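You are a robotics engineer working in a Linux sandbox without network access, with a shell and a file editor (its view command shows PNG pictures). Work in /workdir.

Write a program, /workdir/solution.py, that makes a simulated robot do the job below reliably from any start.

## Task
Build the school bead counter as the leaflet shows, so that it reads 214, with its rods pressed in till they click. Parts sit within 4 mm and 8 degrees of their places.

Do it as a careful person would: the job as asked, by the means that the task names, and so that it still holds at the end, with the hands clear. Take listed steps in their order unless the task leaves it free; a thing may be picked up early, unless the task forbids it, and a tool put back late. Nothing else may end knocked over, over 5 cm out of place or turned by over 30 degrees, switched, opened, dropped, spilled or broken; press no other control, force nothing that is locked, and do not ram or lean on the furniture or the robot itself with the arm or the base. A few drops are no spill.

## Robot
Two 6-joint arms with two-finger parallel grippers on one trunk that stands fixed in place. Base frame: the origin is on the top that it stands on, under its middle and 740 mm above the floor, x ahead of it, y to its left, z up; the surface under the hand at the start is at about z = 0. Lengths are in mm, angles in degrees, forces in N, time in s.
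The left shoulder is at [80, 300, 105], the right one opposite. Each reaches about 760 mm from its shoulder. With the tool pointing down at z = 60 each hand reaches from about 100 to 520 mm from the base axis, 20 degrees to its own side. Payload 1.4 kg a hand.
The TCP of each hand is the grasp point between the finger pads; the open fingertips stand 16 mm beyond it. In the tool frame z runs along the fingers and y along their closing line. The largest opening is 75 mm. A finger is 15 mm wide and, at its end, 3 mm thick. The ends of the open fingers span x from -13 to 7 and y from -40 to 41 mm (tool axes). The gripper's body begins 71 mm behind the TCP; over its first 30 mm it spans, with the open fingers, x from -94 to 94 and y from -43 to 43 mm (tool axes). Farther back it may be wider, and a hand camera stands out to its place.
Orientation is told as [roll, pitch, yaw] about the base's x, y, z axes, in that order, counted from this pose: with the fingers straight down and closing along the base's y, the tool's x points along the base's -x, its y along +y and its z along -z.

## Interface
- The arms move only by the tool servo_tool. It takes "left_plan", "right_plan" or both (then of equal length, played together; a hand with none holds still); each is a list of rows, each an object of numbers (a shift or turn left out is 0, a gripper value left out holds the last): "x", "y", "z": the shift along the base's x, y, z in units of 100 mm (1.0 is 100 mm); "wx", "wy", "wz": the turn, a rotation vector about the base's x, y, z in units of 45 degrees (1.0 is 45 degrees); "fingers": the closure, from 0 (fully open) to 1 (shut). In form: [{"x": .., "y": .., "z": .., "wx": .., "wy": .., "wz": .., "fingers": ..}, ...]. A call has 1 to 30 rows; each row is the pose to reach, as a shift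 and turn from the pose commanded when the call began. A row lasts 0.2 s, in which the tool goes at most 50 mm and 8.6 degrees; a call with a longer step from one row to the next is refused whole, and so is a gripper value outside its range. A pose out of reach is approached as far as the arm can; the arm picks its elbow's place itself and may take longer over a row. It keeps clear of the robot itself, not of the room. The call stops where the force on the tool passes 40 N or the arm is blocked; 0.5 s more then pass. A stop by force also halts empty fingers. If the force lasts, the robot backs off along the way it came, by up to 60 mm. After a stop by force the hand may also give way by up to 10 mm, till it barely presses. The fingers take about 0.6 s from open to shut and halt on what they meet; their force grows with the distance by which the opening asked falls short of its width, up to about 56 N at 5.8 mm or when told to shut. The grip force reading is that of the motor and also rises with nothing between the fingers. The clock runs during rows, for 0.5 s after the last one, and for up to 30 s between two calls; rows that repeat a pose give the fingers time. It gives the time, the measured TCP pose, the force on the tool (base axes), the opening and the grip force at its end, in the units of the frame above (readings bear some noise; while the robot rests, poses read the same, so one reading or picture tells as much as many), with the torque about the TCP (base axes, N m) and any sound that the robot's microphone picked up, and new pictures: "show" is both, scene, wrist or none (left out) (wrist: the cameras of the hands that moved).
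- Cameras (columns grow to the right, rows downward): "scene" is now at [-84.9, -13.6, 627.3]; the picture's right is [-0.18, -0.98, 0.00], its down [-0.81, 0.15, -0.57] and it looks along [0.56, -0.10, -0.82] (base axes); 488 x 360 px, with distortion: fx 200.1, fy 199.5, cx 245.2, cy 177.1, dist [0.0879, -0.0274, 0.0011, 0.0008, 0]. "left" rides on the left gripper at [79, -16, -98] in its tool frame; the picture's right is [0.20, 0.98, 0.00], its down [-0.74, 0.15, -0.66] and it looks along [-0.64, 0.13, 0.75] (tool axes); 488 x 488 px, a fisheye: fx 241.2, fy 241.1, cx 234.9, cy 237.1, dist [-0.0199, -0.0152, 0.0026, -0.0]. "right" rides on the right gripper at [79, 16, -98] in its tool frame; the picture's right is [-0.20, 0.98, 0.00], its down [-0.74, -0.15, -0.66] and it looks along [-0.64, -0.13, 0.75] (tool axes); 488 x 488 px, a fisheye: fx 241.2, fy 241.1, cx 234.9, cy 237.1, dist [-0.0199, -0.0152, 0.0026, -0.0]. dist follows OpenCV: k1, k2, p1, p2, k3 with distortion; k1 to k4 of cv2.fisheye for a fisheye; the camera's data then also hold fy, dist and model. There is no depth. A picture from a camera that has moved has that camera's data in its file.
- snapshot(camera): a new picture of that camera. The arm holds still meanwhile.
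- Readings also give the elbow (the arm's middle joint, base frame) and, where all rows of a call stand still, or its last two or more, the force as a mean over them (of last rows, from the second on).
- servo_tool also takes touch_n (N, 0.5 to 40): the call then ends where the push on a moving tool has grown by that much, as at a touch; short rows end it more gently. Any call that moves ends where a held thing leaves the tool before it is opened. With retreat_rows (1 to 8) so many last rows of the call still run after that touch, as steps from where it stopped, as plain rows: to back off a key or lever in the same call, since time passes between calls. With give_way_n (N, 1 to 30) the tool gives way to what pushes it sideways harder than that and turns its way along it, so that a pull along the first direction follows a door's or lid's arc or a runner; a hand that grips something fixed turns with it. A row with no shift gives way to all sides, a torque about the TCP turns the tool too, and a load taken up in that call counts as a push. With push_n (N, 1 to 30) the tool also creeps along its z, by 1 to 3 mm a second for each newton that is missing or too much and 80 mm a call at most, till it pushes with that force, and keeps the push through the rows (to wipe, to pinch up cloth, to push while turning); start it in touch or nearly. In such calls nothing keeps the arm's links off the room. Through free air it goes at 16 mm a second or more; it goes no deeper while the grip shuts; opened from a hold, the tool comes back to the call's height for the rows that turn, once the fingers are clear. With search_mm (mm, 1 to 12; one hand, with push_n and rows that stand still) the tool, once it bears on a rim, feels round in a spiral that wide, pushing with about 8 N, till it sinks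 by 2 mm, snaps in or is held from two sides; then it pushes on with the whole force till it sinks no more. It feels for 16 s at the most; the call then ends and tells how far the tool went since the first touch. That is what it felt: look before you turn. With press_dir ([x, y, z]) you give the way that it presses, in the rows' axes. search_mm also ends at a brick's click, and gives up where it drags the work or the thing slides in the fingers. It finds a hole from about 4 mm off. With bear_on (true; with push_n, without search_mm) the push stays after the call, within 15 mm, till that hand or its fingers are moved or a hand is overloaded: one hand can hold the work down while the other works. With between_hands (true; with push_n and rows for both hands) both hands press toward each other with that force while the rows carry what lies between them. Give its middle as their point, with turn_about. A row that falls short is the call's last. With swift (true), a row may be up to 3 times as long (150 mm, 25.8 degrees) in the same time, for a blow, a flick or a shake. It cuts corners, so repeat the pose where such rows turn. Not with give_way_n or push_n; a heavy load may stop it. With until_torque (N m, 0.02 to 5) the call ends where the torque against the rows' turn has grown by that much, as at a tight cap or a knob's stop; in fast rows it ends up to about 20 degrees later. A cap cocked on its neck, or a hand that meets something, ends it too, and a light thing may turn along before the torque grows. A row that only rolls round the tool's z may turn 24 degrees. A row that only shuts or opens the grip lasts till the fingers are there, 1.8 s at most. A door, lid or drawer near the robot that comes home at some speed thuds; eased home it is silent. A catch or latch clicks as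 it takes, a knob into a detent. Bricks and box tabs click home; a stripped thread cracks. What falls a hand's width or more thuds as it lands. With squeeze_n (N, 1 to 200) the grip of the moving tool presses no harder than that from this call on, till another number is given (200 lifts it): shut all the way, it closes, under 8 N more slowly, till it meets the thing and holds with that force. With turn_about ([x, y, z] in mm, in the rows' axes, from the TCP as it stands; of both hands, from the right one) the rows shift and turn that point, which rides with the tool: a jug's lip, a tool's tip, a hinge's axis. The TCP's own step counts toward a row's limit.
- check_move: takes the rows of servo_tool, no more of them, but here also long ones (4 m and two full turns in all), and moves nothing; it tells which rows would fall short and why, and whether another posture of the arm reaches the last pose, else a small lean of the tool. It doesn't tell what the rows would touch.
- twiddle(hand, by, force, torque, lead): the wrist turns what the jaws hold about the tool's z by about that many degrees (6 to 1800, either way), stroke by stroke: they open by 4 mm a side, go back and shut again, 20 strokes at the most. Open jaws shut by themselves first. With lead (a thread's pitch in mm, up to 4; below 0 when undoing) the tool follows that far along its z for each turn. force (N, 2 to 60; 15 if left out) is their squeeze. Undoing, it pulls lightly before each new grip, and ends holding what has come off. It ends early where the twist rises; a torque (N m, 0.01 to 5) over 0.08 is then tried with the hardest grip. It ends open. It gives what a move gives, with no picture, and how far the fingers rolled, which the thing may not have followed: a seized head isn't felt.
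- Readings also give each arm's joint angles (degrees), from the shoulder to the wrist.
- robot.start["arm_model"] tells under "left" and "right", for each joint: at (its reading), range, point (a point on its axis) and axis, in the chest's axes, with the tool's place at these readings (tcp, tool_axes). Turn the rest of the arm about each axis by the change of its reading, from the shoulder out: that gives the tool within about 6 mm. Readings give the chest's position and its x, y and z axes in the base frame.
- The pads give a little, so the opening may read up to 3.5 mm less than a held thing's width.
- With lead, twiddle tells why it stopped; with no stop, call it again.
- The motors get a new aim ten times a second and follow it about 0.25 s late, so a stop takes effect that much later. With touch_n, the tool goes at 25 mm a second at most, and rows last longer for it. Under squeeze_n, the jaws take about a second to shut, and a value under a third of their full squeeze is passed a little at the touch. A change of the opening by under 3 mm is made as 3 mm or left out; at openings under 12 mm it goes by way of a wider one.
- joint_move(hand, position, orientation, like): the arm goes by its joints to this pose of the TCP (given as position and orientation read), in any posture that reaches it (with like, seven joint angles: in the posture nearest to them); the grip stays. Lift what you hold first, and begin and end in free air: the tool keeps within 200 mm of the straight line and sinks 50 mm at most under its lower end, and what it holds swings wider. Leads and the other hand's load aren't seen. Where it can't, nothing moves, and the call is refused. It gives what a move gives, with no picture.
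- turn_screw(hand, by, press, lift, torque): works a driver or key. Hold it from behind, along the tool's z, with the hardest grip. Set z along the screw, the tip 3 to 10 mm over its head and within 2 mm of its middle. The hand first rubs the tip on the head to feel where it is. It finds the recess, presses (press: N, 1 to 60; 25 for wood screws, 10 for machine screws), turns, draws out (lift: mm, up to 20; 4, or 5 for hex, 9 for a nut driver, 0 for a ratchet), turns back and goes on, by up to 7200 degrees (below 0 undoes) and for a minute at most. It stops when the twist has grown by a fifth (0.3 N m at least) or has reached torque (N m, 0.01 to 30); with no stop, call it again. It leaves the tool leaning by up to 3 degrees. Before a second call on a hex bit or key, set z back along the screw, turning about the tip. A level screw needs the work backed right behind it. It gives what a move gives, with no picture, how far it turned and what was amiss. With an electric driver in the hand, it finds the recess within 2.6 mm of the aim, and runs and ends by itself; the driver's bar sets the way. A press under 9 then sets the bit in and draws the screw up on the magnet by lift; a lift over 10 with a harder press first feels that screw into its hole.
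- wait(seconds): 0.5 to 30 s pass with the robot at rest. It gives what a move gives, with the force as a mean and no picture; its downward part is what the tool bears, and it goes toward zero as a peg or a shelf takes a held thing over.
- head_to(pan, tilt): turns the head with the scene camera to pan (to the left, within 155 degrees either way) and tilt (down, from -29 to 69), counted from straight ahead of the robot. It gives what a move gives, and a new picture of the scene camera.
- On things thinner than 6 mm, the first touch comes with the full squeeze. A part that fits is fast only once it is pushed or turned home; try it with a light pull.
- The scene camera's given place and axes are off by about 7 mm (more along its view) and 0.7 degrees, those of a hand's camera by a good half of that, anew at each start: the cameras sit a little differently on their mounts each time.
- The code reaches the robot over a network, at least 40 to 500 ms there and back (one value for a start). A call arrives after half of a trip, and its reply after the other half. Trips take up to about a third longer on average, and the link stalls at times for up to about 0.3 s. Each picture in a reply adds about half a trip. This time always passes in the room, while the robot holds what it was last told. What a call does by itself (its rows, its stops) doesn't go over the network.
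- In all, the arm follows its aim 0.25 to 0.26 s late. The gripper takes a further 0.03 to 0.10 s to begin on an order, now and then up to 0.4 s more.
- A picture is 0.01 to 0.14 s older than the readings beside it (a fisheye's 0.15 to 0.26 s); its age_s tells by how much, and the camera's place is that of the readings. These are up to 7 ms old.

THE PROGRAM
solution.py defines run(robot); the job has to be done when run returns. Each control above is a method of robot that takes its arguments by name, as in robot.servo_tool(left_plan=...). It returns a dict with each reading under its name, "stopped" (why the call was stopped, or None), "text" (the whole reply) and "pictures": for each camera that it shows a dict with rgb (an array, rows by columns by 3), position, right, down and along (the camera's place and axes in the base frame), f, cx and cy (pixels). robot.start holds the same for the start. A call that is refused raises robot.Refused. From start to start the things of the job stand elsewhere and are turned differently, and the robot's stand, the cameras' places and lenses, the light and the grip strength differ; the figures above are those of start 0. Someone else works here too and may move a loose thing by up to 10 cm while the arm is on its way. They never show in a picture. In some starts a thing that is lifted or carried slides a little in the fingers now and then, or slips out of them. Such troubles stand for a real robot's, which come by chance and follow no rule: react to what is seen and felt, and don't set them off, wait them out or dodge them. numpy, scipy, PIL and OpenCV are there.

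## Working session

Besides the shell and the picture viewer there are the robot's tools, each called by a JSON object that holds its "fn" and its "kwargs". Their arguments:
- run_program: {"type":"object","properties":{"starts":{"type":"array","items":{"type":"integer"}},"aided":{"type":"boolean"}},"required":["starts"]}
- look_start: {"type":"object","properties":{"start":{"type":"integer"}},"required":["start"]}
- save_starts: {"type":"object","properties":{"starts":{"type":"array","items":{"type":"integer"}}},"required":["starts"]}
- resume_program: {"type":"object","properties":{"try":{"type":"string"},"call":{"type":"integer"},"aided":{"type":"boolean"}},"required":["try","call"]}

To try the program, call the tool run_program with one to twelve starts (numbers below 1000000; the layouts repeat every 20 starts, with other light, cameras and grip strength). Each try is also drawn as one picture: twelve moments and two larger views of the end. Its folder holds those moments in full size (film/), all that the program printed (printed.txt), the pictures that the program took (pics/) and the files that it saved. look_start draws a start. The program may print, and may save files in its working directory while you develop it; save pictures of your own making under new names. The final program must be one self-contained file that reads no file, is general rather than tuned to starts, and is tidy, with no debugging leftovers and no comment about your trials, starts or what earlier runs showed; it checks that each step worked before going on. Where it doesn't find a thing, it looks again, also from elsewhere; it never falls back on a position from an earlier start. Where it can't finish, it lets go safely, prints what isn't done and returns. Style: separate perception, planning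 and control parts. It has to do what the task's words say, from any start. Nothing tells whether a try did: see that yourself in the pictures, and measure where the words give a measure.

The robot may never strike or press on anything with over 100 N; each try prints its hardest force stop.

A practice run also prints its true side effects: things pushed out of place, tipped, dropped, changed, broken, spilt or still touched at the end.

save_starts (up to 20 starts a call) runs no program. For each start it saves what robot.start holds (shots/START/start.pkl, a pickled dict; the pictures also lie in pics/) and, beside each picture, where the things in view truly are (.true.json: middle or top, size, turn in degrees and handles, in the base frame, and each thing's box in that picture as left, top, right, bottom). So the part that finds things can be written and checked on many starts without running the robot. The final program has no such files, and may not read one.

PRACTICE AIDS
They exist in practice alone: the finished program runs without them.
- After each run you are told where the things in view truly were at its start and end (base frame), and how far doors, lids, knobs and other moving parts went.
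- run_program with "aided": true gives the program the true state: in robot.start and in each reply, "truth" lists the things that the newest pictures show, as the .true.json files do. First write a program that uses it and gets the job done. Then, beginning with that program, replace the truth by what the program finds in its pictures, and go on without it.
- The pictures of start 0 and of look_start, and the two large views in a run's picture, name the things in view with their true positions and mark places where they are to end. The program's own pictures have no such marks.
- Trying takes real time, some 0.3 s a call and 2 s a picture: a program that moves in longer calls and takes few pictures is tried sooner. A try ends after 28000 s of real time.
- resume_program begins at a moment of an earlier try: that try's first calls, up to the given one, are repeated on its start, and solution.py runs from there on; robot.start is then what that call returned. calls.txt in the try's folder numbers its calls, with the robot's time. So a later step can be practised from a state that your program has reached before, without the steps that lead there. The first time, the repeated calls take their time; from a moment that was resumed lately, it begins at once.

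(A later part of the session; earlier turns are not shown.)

{"fn": "run_program", "kwargs": {"starts": [16,36,43,39,49,46,26,28,30,31,32,33], "aided": true}}

```text
start 16: the program ran to its end; ended at 740 s after 416 calls; force stops 0; side effects: none; picture: runs/015_start16/film.png
truly, at the start (base frame, mm): bead counter base middle [246.0, -85.0, 15.0], turned -32.0 degrees; red bead middle [121.0, 163.0, 7.0], turned 12.0 degrees; red bead middle [185.0, 102.0, 11.0], turned -90.0 degrees; yellow bead middle [185.0, 150.0, 11.0], turned -90.0 degrees; green bead middle [151.0, 287.0, 7.0], turned -170.0 degrees; green bead middle [241.0, 174.0, 11.0], turned -90.0 degrees; green bead middle [241.0, 126.0, 11.0], turned -90.0 degrees; green bead middle [241.0, 78.0, 11.0], turned -90.0 degrees; blue top rail middle [186.0, -348.0, 13.0], turned -90.0 degrees; wooden counter rod middle [258.0, -293.0, 81.0], turned -90.0 degrees; wooden counter rod middle [258.0, -348.0, 81.0], turned -90.0 degrees; wooden counter rod middle [258.0, -403.0, 81.0], turned -90.0 degrees; bead counter leaflet middle [521.0, -187.0, 133.0], turned -78.0 degrees; teal t-shirt middle [277.0, 419.0, 37.0], its own corners (two of the hem, then the upper outer ends) [[277.0, 339.0, 2.0], [266.0, 413.0, 1.0], [371.0, 468.0, 1.0], [194.0, 365.0, 1.0]], the middle of its top edge [291.0, 503.0, 5.0], 19% lying open; white rod tray middle [218.0, -348.0, 15.0], turned -90.0 degrees; white bead tray middle [213.0, 150.0, 7.0], turned -90.0 degrees
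truly, at the end (base frame, mm): bead counter base middle [246.0, -85.0, 15.0], turned -32.0 degrees; red bead middle [194.0, -53.0, 50.0], turned -95.0 degrees; red bead middle [194.0, -53.0, 37.0], turned -91.0 degrees; yellow bead middle [247.0, -85.0, 37.0], turned -135.0 degrees; green bead middle [297.0, -116.0, 76.0], turned 147.0 degrees; green bead middle [297.0, -117.0, 50.0], turned -91.0 degrees; green bead middle [297.0, -116.0, 37.0], turned -91.0 degrees; blue top rail middle [245.0, -84.0, 159.0], turned -32.0 degrees; wooden counter rod middle [195.0, -52.0, 85.0], turned -32.0 degrees; wooden counter rod middle [246.0, -84.0, 85.0], turned -2.0 degrees; wooden counter rod middle [297.0, -116.0, 85.0], turned -32.0 degrees; teal t-shirt middle [277.0, 419.0, 37.0], its own corners (two of the hem, then the upper outer ends) [[277.0, 339.0, 2.0], [266.0, 413.0, 1.0], [371.0, 468.0, 1.0], [194.0, 365.0, 1.0]], the middle of its top edge [291.0, 503.0, 5.0], 19% lying open; blue shorts middle [282.0, -609.0, 32.0], its own corners (two of the hem, then the upper outer ends) [[246.0, -648.0, 1.0], [362.0, -622.0, 1.0], [316.0, -574.0, 4.0], [284.0, -551.0, 1.0]], the middle of its top edge [311.0, -505.0, 20.0], 23% lying open; white rod tray middle [218.0, -348.0, 15.0], turned -90.0 degrees; sealed plug carton middle [578.0, 525.0, 45.0], turned -84.0 degrees; white bead tray middle [214.0, 149.0, 7.0], turned -90.0 degrees
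[117] pressing in a rod: the rod or its seat has shifted
[413] The bead counter is built and reads 214.
calls 417 pics 94 cpu 110

start 36: the program ran to its end; ended at 618 s after 429 calls; force stops 0; side effects: none; picture: runs/015_start36/film.png
truly, at the start (base frame, mm): bead counter base middle [246.0, -85.0, 15.0], turned -32.0 degrees; red bead middle [121.0, 163.0, 7.0], turned 12.0 degrees; red bead middle [185.0, 102.0, 11.0], turned -90.0 degrees; yellow bead middle [185.0, 150.0, 11.0], turned -90.0 degrees; green bead middle [151.0, 287.0, 7.0], turned -170.0 degrees; green bead middle [241.0, 174.0, 11.0], turned -90.0 degrees; green bead middle [241.0, 126.0, 11.0], turned -90.0 degrees; green bead middle [241.0, 78.0, 11.0], turned -90.0 degrees; blue top rail middle [186.0, -348.0, 13.0], turned -90.0 degrees; wooden counter rod middle [258.0, -293.0, 81.0], turned -90.0 degrees; wooden counter rod middle [258.0, -348.0, 81.0], turned -90.0 degrees; wooden counter rod middle [258.0, -403.0, 81.0], turned -90.0 degrees; bead counter leaflet middle [521.0, -187.0, 133.0], turned -78.0 degrees; teal t-shirt middle [277.0, 419.0, 37.0], its own corners (two of the hem, then the upper outer ends) [[277.0, 339.0, 2.0], [266.0, 413.0, 1.0], [371.0, 468.0, 1.0], [194.0, 365.0, 1.0]], the middle of its top edge [291.0, 503.0, 5.0], 19% lying open; white rod tray middle [218.0, -348.0, 15.0], turned -90.0 degrees; white bead tray middle [213.0, 150.0, 7.0], turned -90.0 degrees
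truly, at the end (base frame, mm): bead counter base middle [246.0, -85.0, 15.0], turned -32.0 degrees; red bead middle [196.0, -53.0, 50.0], turned -28.0 degrees; red bead middle [195.0, -53.0, 37.0], turned -88.0 degrees; yellow bead middle [246.0, -86.0, 37.0], turned -76.0 degrees; green bead middle [296.0, -116.0, 76.0], turned 128.0 degrees; green bead middle [298.0, -116.0, 63.0], turned -77.0 degrees; green bead middle [298.0, -116.0, 50.0], turned -91.0 degrees; green bead middle [298.0, -116.0, 37.0], turned -91.0 degrees; blue top rail middle [179.0, -377.0, 22.0], turned -112.0 degrees; wooden counter rod middle [195.0, -53.0, 85.0], turned -31.0 degrees; wooden counter rod middle [246.0, -85.0, 85.0], turned -32.0 degrees; wooden counter rod middle [297.0, -116.0, 85.0], turned -17.0 degrees; teal t-shirt middle [277.0, 419.0, 37.0], its own corners (two of the hem, then the upper outer ends) [[277.0, 339.0, 2.0], [266.0, 413.0, 1.0], [371.0, 468.0, 1.0], [194.0, 365.0, 1.0]], the middle of its top edge [291.0, 503.0, 5.0], 19% lying open; blue shorts middle [282.0, -609.0, 32.0], its own corners (two of the hem, then the upper outer ends) [[246.0, -648.0, 1.0], [362.0, -622.0, 1.0], [316.0, -574.0, 4.0], [284.0, -551.0, 1.0]], the middle of its top edge [311.0, -505.0, 20.0], 23% lying open; white rod tray middle [218.0, -347.0, 15.0], turned -90.0 degrees; sealed plug carton middle [578.0, 525.0, 45.0], turned -84.0 degrees
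[111] threading a red bead: the red bead lies otherwise than planned
[397] setting the rail on: the right arm was stopped: stopped in row 8 (right hand): the held thing left the tool; the commanded pose is now the measured one
[408] setting the rail on: the rail lies otherwise than planned
[411] setting the rail on: there is no way to grip the rail
[414] setting the rail on: there is no way to grip the rail
[417] setting the rail on: there is no way to grip the rail
[420] setting the rail on: there is no way to grip the rail
[423] setting the rail on: there is no way to grip the rail
[426] setting the rail on: there is no way to grip the rail
[426] Not done: setting the rail on, and the steps after it.
calls 430 pics 84 cpu 152

start 43: the program ran to its end; ended at 620 s after 442 calls; force stops 0; side effects: none; picture: runs/015_start43/film.png
truly, at the start (base frame, mm): bead counter base middle [234.0, -47.0, 15.0], turned 178.0 degrees; red bead middle [117.0, 221.0, 7.0], turned 39.0 degrees; red bead middle [185.0, 152.0, 11.0], turned -90.0 degrees; yellow bead middle [185.0, 200.0, 11.0], turned -90.0 degrees; green bead middle [194.0, 332.0, 7.0], turned 145.0 degrees; green bead middle [183.0, 261.0, 11.0], turned -167.0 degrees; green bead middle [241.0, 176.0, 11.0], turned -90.0 degrees; green bead middle [241.0, 128.0, 11.0], turned -90.0 degrees; blue top rail middle [194.0, -265.0, 13.0], turned 73.0 degrees; wooden counter rod middle [260.0, -226.0, 81.0], turned -86.0 degrees; wooden counter rod middle [264.0, -280.0, 81.0], turned -86.0 degrees; wooden counter rod middle [267.0, -335.0, 81.0], turned -86.0 degrees; white rod tray middle [224.0, -283.0, 15.0], turned -86.0 degrees; teal t-shirt middle [277.0, 469.0, 37.0],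 its own corners (two of the hem, then the upper outer ends) [[277.0, 389.0, 2.0], [266.0, 463.0, 1.0], [371.0, 518.0, 1.0], [194.0, 415.0, 1.0]], the middle of its top edge [291.0, 553.0, 5.0], 19% lying open; bead counter leaflet middle [519.0, 90.0, 133.0], turned -83.0 degrees; white bead tray middle [213.0, 200.0, 7.0], turned -90.0 degrees
truly, at the end (base frame, mm): bead counter base middle [234.0, -47.0, 15.0], turned 178.0 degrees; red bead middle [294.0, -50.0, 50.0], turned -88.0 degrees; red bead middle [293.0, -50.0, 37.0], turned -92.0 degrees; yellow bead middle [234.0, -47.0, 37.0], turned -77.0 degrees; green bead middle [173.0, -44.0, 76.0], turned -21.0 degrees; green bead middle [174.0, -45.0, 63.0], turned 175.0 degrees; green bead middle [174.0, -45.0, 50.0], turned -62.0 degrees; green bead middle [174.0, -44.0, 37.0], turned -92.0 degrees; blue top rail middle [234.0, -48.0, 159.0], turned -3.0 degrees; wooden counter rod middle [173.0, -45.0, 85.0], turned -47.0 degrees; wooden counter rod middle [234.0, -47.0, 85.0], turned -32.0 degrees; wooden counter rod middle [294.0, -50.0, 85.0], turned -33.0 degrees; teal t-shirt middle [277.0, 469.0, 37.0], its own corners (two of the hem, then the upper outer ends) [[277.0, 389.0, 2.0], [266.0, 463.0, 1.0], [371.0, 518.0, 1.0], [194.0, 415.0, 1.0]], the middle of its top edge [291.0, 553.0, 5.0], 19% lying open; blue shorts middle [282.0, -559.0, 32.0], its own corners (two of the hem, then the upper outer ends) [[246.0, -598.0, 1.0], [362.0, -572.0, 1.0], [316.0, -524.0, 4.0], [284.0, -501.0, 1.0]], the middle of its top edge [311.0, -455.0, 20.0], 23% lying open; white rod tray middle [224.0, -283.0, 15.0], turned -86.0 degrees; white bead tray middle [214.0, 199.0, 7.0], turned -90.0 degrees
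[439] The bead counter is built and reads 214.
calls 443 pics 76 cpu 99

start 39: the program ran to its end; ended at 546 s after 407 calls; force stops 0; side effects: none; picture: runs/015_start39/film.png
truly, at the start (base frame, mm): bead counter base middle [190.0, -97.0, 15.0], turned -136.0 degrees; red bead middle [120.0, 193.0, 7.0], turned 124.0 degrees; red bead middle [185.0, 102.0, 11.0], turned -90.0 degrees; yellow bead middle [185.0, 150.0, 11.0], turned -90.0 degrees; green bead middle [243.0, 235.0, 11.0], turned -177.0 degrees; green bead middle [168.0, 283.0, 7.0], turned 100.0 degrees; green bead middle [241.0, 126.0, 11.0], turned -90.0 degrees; green bead middle [241.0, 78.0, 11.0], turned -90.0 degrees; blue top rail middle [191.0, -340.0, 13.0], turned -90.0 degrees; wooden counter rod middle [263.0, -285.0, 81.0], turned -90.0 degrees; wooden counter rod middle [264.0, -342.0, 81.0], turned -90.0 degrees; wooden counter rod middle [263.0, -395.0, 81.0], turned -90.0 degrees; teal t-shirt middle [277.0, 419.0, 37.0], its own corners (two of the hem, then the upper outer ends) [[277.0, 339.0, 2.0], [266.0, 413.0, 1.0], [371.0, 468.0, 1.0], [194.0, 365.0, 1.0]], the middle of its top edge [291.0, 503.0, 5.0], 19% lying open; white rod tray middle [223.0, -340.0, 15.0], turned -90.0 degrees; white bead tray middle [213.0, 150.0, 7.0], turned -90.0 degrees; bead counter leaflet middle [553.0, -82.0, 133.0], turned -90.0 degrees
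truly, at the end (base frame, mm): bead counter base middle [190.0, -97.0, 15.0], turned -136.0 degrees; red bead middle [234.0, -55.0, 50.0], turned 48.0 degrees; red bead middle [233.0, -55.0, 37.0], turned -106.0 degrees; yellow bead middle [191.0, -96.0, 37.0], turned -62.0 degrees; green bead middle [147.0, -139.0, 63.0], turned 136.0 degrees; green bead middle [147.0, -139.0, 76.0], turned -56.0 degrees; green bead middle [147.0, -139.0, 50.0], turned -62.0 degrees; green bead middle [147.0, -138.0, 37.0], turned -77.0 degrees; blue top rail middle [189.0, -98.0, 159.0], turned 46.0 degrees; wooden counter rod middle [233.0, -55.0, 85.0], turned -31.0 degrees; wooden counter rod middle [190.0, -97.0, 85.0], turned -16.0 degrees; wooden counter rod middle [147.0, -140.0, 85.0], turned -1.0 degrees; teal t-shirt middle [277.0, 419.0, 37.0], its own corners (two of the hem, then the upper outer ends) [[277.0, 339.0, 2.0], [266.0, 413.0, 1.0], [371.0, 468.0, 1.0], [195.0, 365.0, 1.0]], the middle of its top edge [291.0, 503.0, 5.0], 19% lying open; blue shorts middle [282.0, -609.0, 32.0], its own corners (two of the hem, then the upper outer ends) [[246.0, -648.0, 1.0], [362.0, -622.0, 1.0], [316.0, -574.0, 4.0], [284.0, -551.0, 1.0]], the middle of its top edge [311.0, -505.0, 20.0], 23% lying open; white rod tray middle [223.0, -340.0, 15.0], turned -90.0 degrees; sealed plug carton middle [578.0, 525.0, 45.0], turned -84.0 degrees
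[404] The bead counter is built and reads 214.
calls 408 pics 74 cpu 98

start 49: the program ran to its end; ended at 674 s after 314 calls; force stops 0; side effects: counter rod is still touched; picture: runs/015_start49/film.png
truly, at the start (base frame, mm): bead counter base middle [242.0, -103.0, 15.0], turned -36.0 degrees; red bead middle [120.0, 227.0, 7.0], turned 55.0 degrees; red bead middle [185.0, 102.0, 11.0], turned -90.0 degrees; yellow bead middle [185.0, 150.0, 11.0], turned -90.0 degrees; green bead middle [241.0, 222.0, 11.0], turned -90.0 degrees; green bead middle [248.0, 277.0, 7.0], turned 137.0 degrees; green bead middle [241.0, 126.0, 11.0], turned -90.0 degrees; green bead middle [241.0, 78.0, 11.0], turned -90.0 degrees; blue top rail middle [207.0, -334.0, 13.0], turned -77.0 degrees; wooden counter rod middle [263.0, -285.0, 81.0], turned -90.0 degrees; wooden counter rod middle [263.0, -340.0, 81.0], turned -90.0 degrees; wooden counter rod middle [263.0, -395.0, 81.0], turned -90.0 degrees; teal t-shirt middle [277.0, 419.0, 37.0], its own corners (two of the hem, then the upper outer ends) [[277.0, 339.0, 2.0], [266.0, 413.0, 1.0], [371.0, 468.0, 1.0], [194.0, 365.0, 1.0]], the middle of its top edge [291.0, 503.0, 5.0], 19% lying open; white rod tray middle [223.0, -340.0, 15.0], turned -90.0 degrees; bead counter leaflet middle [540.0, -88.0, 133.0], turned -88.0 degrees; white bead tray middle [213.0, 150.0, 7.0], turned -90.0 degrees
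truly, at the end (base frame, mm): bead counter base middle [186.0, -487.0, 34.0], turned -17.0 degrees; red bead middle [120.0, 227.0, 7.0], turned 55.0 degrees; red bead middle [185.0, 102.0, 11.0], turned -90.0 degrees; yellow bead middle [185.0, 150.0, 11.0], turned -90.0 degrees; green bead middle [241.0, 222.0, 11.0], turned -90.0 degrees; green bead middle [248.0, 277.0, 7.0], turned 137.0 degrees; green bead middle [241.0, 126.0, 11.0], turned -90.0 degrees; green bead middle [241.0, 78.0, 11.0], turned -90.0 degrees; blue top rail middle [78.0, -382.0, 13.0], turned -130.0 degrees; wooden counter rod middle [140.0, -472.0, 112.0], turned -17.0 degrees; wooden counter rod middle [111.0, -423.0, 123.0], turned 173.0 degrees; wooden counter rod middle [64.0, -464.0, 81.0], turned -163.0 degrees; white rod tray middle [83.0, -398.0, 15.0], turned -143.0 degrees; teal t-shirt middle [277.0, 419.0, 37.0], its own corners (two of the hem, then the upper outer ends) [[277.0, 339.0, 2.0], [266.0, 413.0, 1.0], [371.0, 468.0, 1.0], [194.0, 365.0, 1.0]], the middle of its top edge [291.0, 503.0, 5.0], 19% lying open; blue shorts middle [281.0, -609.0, 30.0], its own corners (two of the hem, then the upper outer ends) [[246.0, -648.0, 1.0], [362.0, -622.0, 1.0], [317.0, -574.0, 4.0], [286.0, -552.0, 1.0]], the middle of its top edge [313.0, -504.0, 13.0], 23% lying open; sealed plug carton middle [578.0, 525.0, 45.0], turned -84.0 degrees
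[66] pressing in a rod: the rod hasn't clicked
[73] pressing in a rod: the base isn't where it was
[108] pressing in a rod: the base isn't to be found
[140] pressing in a rod: the base isn't to be found
[176] pressing in a rod: the base isn't to be found
[211] pressing in a rod: the base isn't to be found
[230] pressing in a rod: there is no way to put the rod down
[233] pressing in a rod: there is no way to put the rod down
[233] Not done: pressing in a rod, and the steps after it.
[239] clearing the hands: the right hand doesn't get to its place
[249] clearing the hands: the right hand doesn't get to its place
[259] clearing the hands: the right hand doesn't get to its place
[269] clearing the hands: the rod or its seat has shifted
[278] clearing the hands: the right hand doesn't get to its place
[289] clearing the hands: the rod tray isn't where it was
[304] clearing the hands: the rod tray isn't where it was
[314] clearing the hands: the rod tray isn't where it was
[314] Not done: clearing the hands.
calls 315 pics 86 cpu 164

start 46: the program ran to its end; ended at 595 s after 406 calls; force stops 0; side effects: none; picture: runs/015_start46/film.png
truly, at the start (base frame, mm): bead counter base middle [231.0, -130.0, 15.0], turned 103.0 degrees; red bead middle [185.0, 148.0, 11.0], turned -90.0 degrees; red bead middle [185.0, 52.0, 11.0], turned -90.0 degrees; yellow bead middle [129.0, 237.0, 7.0], turned -131.0 degrees; green bead middle [241.0, 172.0, 11.0], turned -90.0 degrees; green bead middle [241.0, 124.0, 11.0], turned -90.0 degrees; green bead middle [241.0, 76.0, 11.0], turned -90.0 degrees; green bead middle [241.0, 28.0, 11.0], turned -90.0 degrees; blue top rail middle [188.0, -369.0, 13.0], turned -102.0 degrees; wooden counter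 rod middle [269.0, -330.0, 81.0], turned -102.0 degrees; wooden counter rod middle [258.0, -384.0, 81.0], turned -102.0 degrees; wooden counter rod middle [246.0, -437.0, 81.0], turned -102.0 degrees; teal t-shirt middle [277.0, 369.0, 37.0], its own corners (two of the hem, then the upper outer ends) [[277.0, 289.0, 2.0], [266.0, 363.0, 1.0], [371.0, 418.0, 1.0], [194.0, 315.0, 1.0]], the middle of its top edge [291.0, 453.0, 5.0], 19% lying open; bead counter leaflet middle [547.0, -173.0, 133.0], turned -93.0 degrees; white rod tray middle [219.0, -375.0, 15.0], turned -102.0 degrees; sealed plug carton middle [578.0, 475.0, 45.0], turned -84.0 degrees
truly, at the end (base frame, mm): bead counter base middle [231.0, -130.0, 15.0], turned 103.0 degrees; red bead middle [244.0, -189.0, 50.0], turned -92.0 degrees; red bead middle [244.0, -188.0, 37.0], turned 147.0 degrees; yellow bead middle [231.0, -130.0, 37.0], turned 161.0 degrees; green bead middle [218.0, -72.0, 76.0], turned -92.0 degrees; green bead middle [218.0, -71.0, 63.0], turned -77.0 degrees; green bead middle [218.0, -71.0, 50.0], turned -75.0 degrees; green bead middle [218.0, -71.0, 37.0], turned -77.0 degrees; blue top rail middle [232.0, -131.0, 159.0], turned -78.0 degrees; wooden counter rod middle [218.0, -72.0, 85.0], turned -32.0 degrees; wooden counter rod middle [231.0, -130.0, 85.0], turned -32.0 degrees; wooden counter rod middle [244.0, -189.0, 85.0], turned -33.0 degrees; teal t-shirt middle [277.0, 369.0, 37.0], its own corners (two of the hem, then the upper outer ends) [[277.0, 289.0, 2.0], [266.0, 363.0, 1.0], [371.0, 418.0, 1.0], [194.0, 315.0, 1.0]], the middle of its top edge [291.0, 453.0, 5.0], 19% lying open; white rod tray middle [219.0, -375.0, 15.0], turned -102.0 degrees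; blue shorts middle [282.0, -659.0, 32.0], its own corners (two of the hem, then the upper outer ends) [[246.0, -698.0, 1.0], [362.0, -672.0, 1.0], [316.0, -624.0, 4.0], [284.0, -601.0, 1.0]], the middle of its top edge [311.0, -555.0, 20.0], 23% lying open; sealed plug carton middle [578.0, 475.0, 45.0], turned -84.0 degrees
[367] setting the rail on: the right arm was stopped: stopped in row 5 (right hand): the held thing left the tool; the commanded pose is now the measured one
[403] The bead counter is built and reads 214.
calls 407 pics 85 cpu 108

start 26: the program ran to its end; ended at 519 s after 344 calls; force stops 0; side effects: none; picture: runs/015_start26/film.png
truly, at the start (base frame, mm): bead counter base middle [231.0, -130.0, 15.0], turned 103.0 degrees; red bead middle [185.0, 148.0, 11.0], turned -90.0 degrees; red bead middle [185.0, 52.0, 11.0], turned -90.0 degrees; yellow bead middle [129.0, 237.0, 7.0], turned -131.0 degrees; green bead middle [241.0, 172.0, 11.0], turned -90.0 degrees; green bead middle [241.0, 124.0, 11.0], turned -90.0 degrees; green bead middle [241.0, 76.0, 11.0], turned -90.0 degrees; green bead middle [241.0, 28.0, 11.0], turned -90.0 degrees; blue top rail middle [188.0, -369.0, 13.0], turned -102.0 degrees; wooden counter rod middle [269.0, -330.0, 81.0], turned -102.0 degrees; wooden counter rod middle [258.0, -384.0, 81.0], turned -102.0 degrees; wooden counter rod middle [246.0, -437.0, 81.0], turned -102.0 degrees; teal t-shirt middle [277.0, 369.0, 37.0], its own corners (two of the hem, then the upper outer ends) [[277.0, 289.0, 2.0], [266.0, 363.0, 1.0], [371.0, 418.0, 1.0], [194.0, 315.0, 1.0]], the middle of its top edge [291.0, 453.0, 5.0], 19% lying open; bead counter leaflet middle [547.0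, -173.0, 133.0], turned -93.0 degrees; white rod tray middle [219.0, -375.0, 15.0], turned -102.0 degrees; sealed plug carton middle [578.0, 475.0, 45.0], turned -84.0 degrees
truly, at the end (base frame, mm): bead counter base middle [231.0, -130.0, 15.0], turned 103.0 degrees; red bead middle [244.0, -189.0, 50.0], turned -94.0 degrees; yellow bead middle [231.0, -130.0, 37.0], turned -176.0 degrees; green bead middle [217.0, -71.0, 76.0], turned -78.0 degrees; green bead middle [218.0, -71.0, 63.0], turned -77.0 degrees; green bead middle [218.0, -71.0, 50.0], turned -77.0 degrees; green bead middle [218.0, -71.0, 37.0], turned -77.0 degrees; blue top rail middle [230.0, -129.0, 159.0], turned 102.0 degrees; wooden counter rod middle [218.0, -71.0, 85.0], turned -33.0 degrees; wooden counter rod middle [231.0, -130.0, 85.0], turned -32.0 degrees; wooden counter rod middle [244.0, -188.0, 85.0], turned -32.0 degrees; teal t-shirt middle [277.0, 369.0, 37.0], its own corners (two of the hem, then the upper outer ends) [[277.0, 289.0, 2.0], [266.0, 363.0, 1.0], [371.0, 418.0, 1.0], [194.0, 315.0, 1.0]], the middle of its top edge [291.0, 453.0, 5.0], 19% lying open; white rod tray middle [219.0, -375.0, 15.0], turned -102.0 degrees; blue shorts middle [282.0, -659.0, 32.0], its own corners (two of the hem, then the upper outer ends) [[246.0, -698.0, 1.0], [362.0, -672.0, 1.0], [316.0, -624.0, 4.0], [284.0, -601.0, 1.0]], the middle of its top edge [311.0, -555.0, 20.0], 23% lying open; sealed plug carton middle [578.0, 475.0, 45.0], turned -84.0 degrees; bead counter leaflet middle [547.0, -173.0, 133.0], turned -93.0 degrees
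[341] The bead counter is built and reads 214.
calls 345 pics 75 cpu 96

start 28: the program ran to its end; ended at 466 s after 333 calls; force stops 0; side effects: none; picture: runs/015_start28/film.png
truly, at the start (base frame, mm): bead counter base middle [212.0, -121.0, 15.0], turned 172.0 degrees; red bead middle [177.0, 184.0, 7.0], turned 75.0 degrees; red bead middle [235.0, 52.0, 11.0], turned -90.0 degrees; yellow bead middle [235.0, 100.0, 11.0], turned -90.0 degrees; green bead middle [170.0, 120.0, 7.0], turned -26.0 degrees; green bead middle [308.0, 161.0, 11.0], turned 83.0 degrees; green bead middle [291.0, 76.0, 11.0], turned -90.0 degrees; green bead middle [291.0, 28.0, 11.0], turned -90.0 degrees; blue top rail middle [241.0, -390.0, 13.0], turned -90.0 degrees; wooden counter rod middle [313.0, -335.0, 81.0], turned -90.0 degrees; wooden counter rod middle [313.0, -390.0, 81.0], turned -90.0 degrees; wooden counter rod middle [313.0, -445.0, 81.0], turned -90.0 degrees; teal t-shirt middle [327.0, 369.0, 37.0], its own corners (two of the hem, then the upper outer ends) [[327.0, 289.0, 2.0], [316.0, 363.0, 1.0], [421.0, 418.0, 1.0], [244.0, 315.0, 1.0]], the middle of its top edge [341.0, 453.0, 5.0], 19% lying open; white rod tray middle [273.0, -390.0, 15.0], turned -90.0 degrees; bead counter leaflet middle [571.0, -203.0, 133.0], turned -91.0 degrees; white bead tray middle [263.0, 100.0, 7.0], turned -90.0 degrees
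truly, at the end (base frame, mm): bead counter base middle [212.0, -121.0, 15.0], turned 172.0 degrees; red bead middle [271.0, -128.0, 50.0], turned 7.0 degrees; red bead middle [271.0, -129.0, 37.0], turned -98.0 degrees; yellow bead middle [212.0, -121.0, 37.0], turned -69.0 degrees; green bead middle [152.0, -113.0, 63.0], turned 23.0 degrees; green bead middle [152.0, -113.0, 76.0], turned -7.0 degrees; green bead middle [152.0, -113.0, 50.0], turned -52.0 degrees; green bead middle [152.0, -112.0, 37.0], turned -68.0 degrees; blue top rail middle [210.0, -120.0, 159.0], turned -6.0 degrees; wooden counter rod middle [152.0, -113.0, 85.0], turned -23.0 degrees; wooden counter rod middle [211.0, -121.0, 85.0], turned -23.0 degrees; wooden counter rod middle [271.0, -128.0, 85.0], turned -22.0 degrees; teal t-shirt middle [327.0, 369.0, 37.0], its own corners (two of the hem, then the upper outer ends) [[327.0, 289.0, 2.0], [316.0, 363.0, 1.0], [421.0, 418.0, 1.0], [244.0, 315.0, 1.0]], the middle of its top edge [341.0, 453.0, 5.0], 19% lying open; white rod tray middle [273.0, -390.0, 15.0], turned -90.0 degrees; blue shorts middle [332.0, -659.0, 32.0], its own corners (two of the hem, then the upper outer ends) [[296.0, -698.0, 1.0], [412.0, -672.0, 1.0], [366.0, -624.0, 4.0], [334.0, -601.0, 1.0]], the middle of its top edge [361.0, -555.0, 20.0], 23% lying open; sealed plug carton middle [628.0, 475.0, 45.0], turned -84.0 degrees
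[330] The bead counter is built and reads 214.
calls 334 pics 72 cpu 75

start 30: the program ran to its end; ended at 596 s after 338 calls; force stops 0; side effects: none; picture: runs/015_start30/film.png
truly, at the start (base frame, mm): bead counter base middle [246.0, -182.0, 15.0], turned -4.0 degrees; red bead middle [131.0, 47.0, 7.0], turned 27.0 degrees; red bead middle [185.0, 2.0, 11.0], turned -90.0 degrees; yellow bead middle [250.0, 180.0, 7.0], turned 30.0 degrees; green bead middle [185.0, 185.0, 7.0], turned 10.0 degrees; green bead middle [241.0, 74.0, 11.0], turned -90.0 degrees; green bead middle [241.0, 26.0, 11.0], turned -90.0 degrees; green bead middle [241.0, -22.0, 11.0], turned -90.0 degrees; blue top rail middle [187.0, -422.0, 13.0], turned -91.0 degrees; wooden counter rod middle [261.0, -369.0, 81.0], turned -91.0 degrees; wooden counter rod middle [259.0, -424.0, 81.0], turned -91.0 degrees; wooden counter rod middle [258.0, -479.0, 81.0], turned -91.0 degrees; teal t-shirt middle [277.0, 320.0, 36.0], its own corners (two of the hem, then the upper outer ends) [[277.0, 239.0, 2.0], [266.0, 313.0, 1.0], [371.0, 368.0, 1.0], [194.0, 265.0, 1.0]], the middle of its top edge [291.0, 403.0, 5.0], 19% lying open; bead counter leaflet middle [518.0, -196.0, 133.0], turned -76.0 degrees; sealed plug carton middle [578.0, 425.0, 45.0], turned -84.0 degrees; white rod tray middle [219.0, -423.0, 15.0], turned -91.0 degrees
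truly, at the end (base frame, mm): bead counter base middle [246.0, -182.0, 15.0], turned -4.0 degrees; red bead middle [186.0, -178.0, 50.0], turned -109.0 degrees; red bead middle [186.0, -178.0, 37.0], turned -95.0 degrees; yellow bead middle [246.0, -182.0, 37.0], turned -35.0 degrees; green bead middle [305.0, -185.0, 76.0], turned -42.0 degrees; green bead middle [305.0, -186.0, 63.0], turned -95.0 degrees; green bead middle [305.0, -186.0, 50.0], turned -110.0 degrees; green bead middle [306.0, -186.0, 37.0], turned -111.0 degrees; blue top rail middle [244.0, -182.0, 159.0], turned -3.0 degrees; wooden counter rod middle [185.0, -178.0, 85.0], turned -34.0 degrees; wooden counter rod middle [245.0, -182.0, 85.0], turned -34.0 degrees; white rod tray middle [220.0, -423.0, 15.0], turned -91.0 degrees; teal t-shirt middle [277.0, 320.0, 36.0], its own corners (two of the hem, then the upper outer ends) [[277.0, 239.0, 2.0], [266.0, 313.0, 1.0], [371.0, 368.0, 1.0], [194.0, 265.0, 1.0]], the middle of its top edge [291.0, 403.0, 5.0], 19% lying open; blue shorts middle [282.0, -709.0, 32.0], its own corners (two of the hem, then the upper outer ends) [[246.0, -748.0, 1.0], [362.0, -722.0, 1.0], [316.0, -674.0, 4.0], [284.0, -651.0, 1.0]], the middle of its top edge [311.0, -605.0, 20.0], 23% lying open; sealed plug carton middle [578.0, 425.0, 45.0], turned -84.0 degrees; bead counter leaflet middle [518.0, -196.0, 133.0], turned -76.0 degrees
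[336] The bead counter is built and reads 214.
calls 339 pics 72 cpu 69

start 31: the program ran to its end; ended at 468 s after 338 calls; force stops 0; side effects: none; picture: runs/015_start31/film.png
truly, at the start (base frame, mm): bead counter base middle [247.0, -127.0, 15.0], turned 83.0 degrees; red bead middle [175.0, 140.0, 7.0], turned -85.0 degrees; red bead middle [235.0, 52.0, 11.0], turned -90.0 degrees; yellow bead middle [277.0, 229.0, 7.0], turned 111.0 degrees; green bead middle [291.0, 172.0, 11.0], turned -90.0 degrees; green bead middle [221.0, 231.0, 7.0], turned 107.0 degrees; green bead middle [291.0, 76.0, 11.0], turned -90.0 degrees; green bead middle [291.0, 28.0, 11.0], turned -90.0 degrees; blue top rail middle [268.0, -388.0, 13.0], turned -101.0 degrees; wooden counter rod middle [316.0, -334.0, 81.0], turned -95.0 degrees; wooden counter rod middle [311.0, -388.0, 81.0], turned -95.0 degrees; wooden counter rod middle [307.0, -443.0, 81.0], turned -95.0 degrees; teal t-shirt middle [327.0, 369.0, 37.0], its own corners (two of the hem, then the upper outer ends) [[327.0, 289.0, 2.0], [316.0, 363.0, 1.0], [421.0, 418.0, 1.0], [244.0, 315.0, 1.0]], the middle of its top edge [341.0, 453.0, 5.0], 19% lying open; white rod tray middle [272.0, -385.0, 15.0], turned -95.0 degrees; bead counter leaflet middle [558.0, -140.0, 133.0], turned -91.0 degrees; white bead tray middle [263.0, 100.0, 7.0], turned -90.0 degrees
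truly, at the end (base frame, mm): bead counter base middle [247.0, -127.0, 15.0], turned 83.0 degrees; red bead middle [240.0, -187.0, 50.0], turned -47.0 degrees; red bead middle [240.0, -187.0, 37.0], turned -97.0 degrees; yellow bead middle [247.0, -127.0, 37.0], turned 58.0 degrees; green bead middle [254.0, -68.0, 63.0], turned -81.0 degrees; green bead middle [253.0, -67.0, 76.0], turned 70.0 degrees; green bead middle [253.0, -67.0, 50.0], turned -66.0 degrees; green bead middle [253.0, -67.0, 37.0], turned -81.0 degrees; blue top rail middle [247.0, -128.0, 159.0], turned 84.0 degrees; wooden counter rod middle [253.0, -67.0, 85.0], turned -36.0 degrees; wooden counter rod middle [247.0, -127.0, 85.0], turned -37.0 degrees; wooden counter rod middle [240.0, -187.0, 85.0], turned -21.0 degrees; teal t-shirt middle [327.0, 369.0, 37.0], its own corners (two of the hem, then the upper outer ends) [[327.0, 289.0, 2.0], [316.0, 363.0, 1.0], [421.0, 418.0, 1.0], [244.0, 315.0, 1.0]], the middle of its top edge [341.0, 453.0, 5.0], 19% lying open; white rod tray middle [272.0, -385.0, 15.0], turned -95.0 degrees; blue shorts middle [332.0, -659.0, 32.0], its own corners (two of the hem, then the upper outer ends) [[296.0, -698.0, 1.0], [412.0, -672.0, 1.0], [366.0, -624.0, 4.0], [334.0, -601.0, 1.0]], the middle of its top edge [361.0, -555.0, 20.0], 23% lying open; sealed plug carton middle [628.0, 475.0, 45.0], turned -84.0 degrees
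[335] The bead counter is built and reads 214.
calls 339 pics 76 cpu 75

start 32: the program ran to its end; ended at 597 s after 364 calls; force stops 0; side effects: none; picture: runs/015_start32/film.png
truly, at the start (base frame, mm): bead counter base middle [190.0, -168.0, 15.0], turned 22.0 degrees; red bead middle [235.0, 148.0, 11.0], turned -90.0 degrees; red bead middle [235.0, 52.0, 11.0], turned -90.0 degrees; yellow bead middle [303.0, 138.0, 11.0], turned 159.0 degrees; green bead middle [301.0, 234.0, 7.0], turned -57.0 degrees; green bead middle [178.0, 122.0, 7.0], turned -177.0 degrees; green bead middle [291.0, 76.0, 11.0], turned -90.0 degrees; green bead middle [291.0, 28.0, 11.0], turned -90.0 degrees; blue top rail middle [264.0, -370.0, 13.0], turned -88.0 degrees; wooden counter rod middle [317.0, -326.0, 81.0], turned -97.0 degrees; wooden counter rod middle [310.0, -380.0, 81.0], turned -97.0 degrees; wooden counter rod middle [303.0, -435.0, 81.0], turned -97.0 degrees; teal t-shirt middle [327.0, 369.0, 37.0], its own corners (two of the hem, then the upper outer ends) [[327.0, 289.0, 2.0], [316.0, 363.0, 1.0], [421.0, 418.0, 1.0], [244.0, 315.0, 1.0]], the middle of its top edge [341.0, 453.0, 5.0], 19% lying open; white rod tray middle [271.0, -375.0, 15.0], turned -97.0 degrees; bead counter leaflet middle [578.0, -145.0, 133.0], turned -101.0 degrees; white bead tray middle [263.0, 100.0, 7.0], turned -90.0 degrees
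truly, at the end (base frame, mm): bead counter base middle [190.0, -168.0, 15.0], turned 22.0 degrees; red bead middle [134.0, -191.0, 50.0], turned -83.0 degrees; red bead middle [135.0, -191.0, 37.0], turned -68.0 degrees; yellow bead middle [190.0, -169.0, 37.0], turned 93.0 degrees; green bead middle [246.0, -146.0, 76.0], turned 160.0 degrees; green bead middle [246.0, -146.0, 63.0], turned -140.0 degrees; green bead middle [246.0, -146.0, 50.0], turned -84.0 degrees; green bead middle [246.0, -146.0, 37.0], turned -98.0 degrees; blue top rail middle [189.0, -169.0, 159.0], turned -156.0 degrees; wooden counter rod middle [245.0, -146.0, 85.0], turned -54.0 degrees; wooden counter rod middle [190.0, -169.0, 85.0], turned -24.0 degrees; wooden counter rod middle [134.0, -192.0, 85.0], turned -23.0 degrees; teal t-shirt middle [327.0, 369.0, 37.0], its own corners (two of the hem, then the upper outer ends) [[327.0, 289.0, 2.0], [316.0, 363.0, 1.0], [421.0, 418.0, 1.0], [244.0, 315.0, 1.0]], the middle of its top edge [341.0, 453.0, 5.0], 19% lying open; white rod tray middle [271.0, -375.0, 15.0], turned -97.0 degrees; blue shorts middle [332.0, -659.0, 32.0], its own corners (two of the hem, then the upper outer ends) [[296.0, -698.0, 1.0], [412.0, -672.0, 1.0], [366.0, -624.0, 4.0], [334.0, -601.0, 1.0]], the middle of its top edge [361.0, -555.0, 20.0], 23% lying open; sealed plug carton middle [628.0, 475.0, 45.0], turned -84.0 degrees
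[361] The bead counter is built and reads 214.
calls 365 pics 72 cpu 71

start 33: the program ran to its end; ended at 563 s after 368 calls; force stops 0; side effects: none; picture: runs/015_start33/film.png
truly, at the start (base frame, mm): bead counter base middle [285.0, -204.0, 15.0], turned 41.0 degrees; red bead middle [201.0, 182.0, 7.0], turned -5.0 degrees; red bead middle [235.0, 2.0, 11.0], turned -90.0 degrees; yellow bead middle [235.0, 50.0, 11.0], turned -90.0 degrees; green bead middle [166.0, 73.0, 7.0], turned -50.0 degrees; green bead middle [298.0, 184.0, 7.0], turned -89.0 degrees; green bead middle [291.0, 26.0, 11.0], turned -90.0 degrees; green bead middle [291.0, -22.0, 11.0], turned -90.0 degrees; blue top rail middle [234.0, -435.0, 13.0], turned -87.0 degrees; wooden counter rod middle [303.0, -376.0, 81.0], turned -87.0 degrees; wooden counter rod middle [306.0, -431.0, 81.0], turned -87.0 degrees; wooden counter rod middle [309.0, -486.0, 81.0], turned -87.0 degrees; teal t-shirt middle [327.0, 320.0, 36.0], its own corners (two of the hem, then the upper outer ends) [[327.0, 239.0, 2.0], [316.0, 313.0, 1.0], [421.0, 368.0, 1.0], [244.0, 265.0, 1.0]], the middle of its top edge [341.0, 403.0, 5.0], 19% lying open; blue shorts middle [332.0, -709.0, 32.0], its own corners (two of the hem, then the upper outer ends) [[296.0, -748.0, 1.0], [412.0, -722.0, 1.0], [366.0, -674.0, 4.0], [334.0, -651.0, 1.0]], the middle of its top edge [361.0, -605.0, 20.0], 23% lying open; white rod tray middle [266.0, -433.0, 15.0], turned -87.0 degrees; sealed plug carton middle [628.0, 425.0, 45.0], turned -84.0 degrees
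truly, at the end (base frame, mm): bead counter base middle [285.0, -204.0, 15.0], turned 41.0 degrees; red bead middle [239.0, -244.0, 50.0], turned -68.0 degrees; red bead middle [240.0, -244.0, 37.0], turned -124.0 degrees; yellow bead middle [285.0, -203.0, 37.0], turned -105.0 degrees; green bead middle [330.0, -165.0, 63.0], turned -100.0 degrees; green bead middle [330.0, -165.0, 76.0], turned -148.0 degrees; green bead middle [330.0, -165.0, 50.0], turned -93.0 degrees; green bead middle [330.0, -164.0, 37.0], turned -108.0 degrees; blue top rail middle [285.0, -203.0, 159.0], turned 40.0 degrees; wooden counter rod middle [330.0, -165.0, 85.0], turned -50.0 degrees; wooden counter rod middle [285.0, -204.0, 85.0], turned -34.0 degrees; wooden counter rod middle [239.0, -243.0, 85.0], turned -34.0 degrees; white rod tray middle [266.0, -433.0, 15.0], turned -87.0 degrees; teal t-shirt middle [327.0, 320.0, 36.0], its own corners (two of the hem, then the upper outer ends) [[327.0, 239.0, 2.0], [316.0, 313.0, 1.0], [421.0, 368.0, 1.0], [244.0, 265.0, 1.0]], the middle of its top edge [341.0, 403.0, 5.0], 19% lying open; blue shorts middle [332.0, -709.0, 32.0], its own corners (two of the hem, then the upper outer ends) [[296.0, -748.0, 1.0], [412.0, -722.0, 1.0], [366.0, -674.0, 4.0], [334.0, -651.0, 1.0]], the middle of its top edge [361.0, -605.0, 20.0], 23% lying open; sealed plug carton middle [628.0, 425.0, 45.0], turned -84.0 degrees
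[366] The bead counter is built and reads 214.
calls 369 pics 79 cpu 75
```

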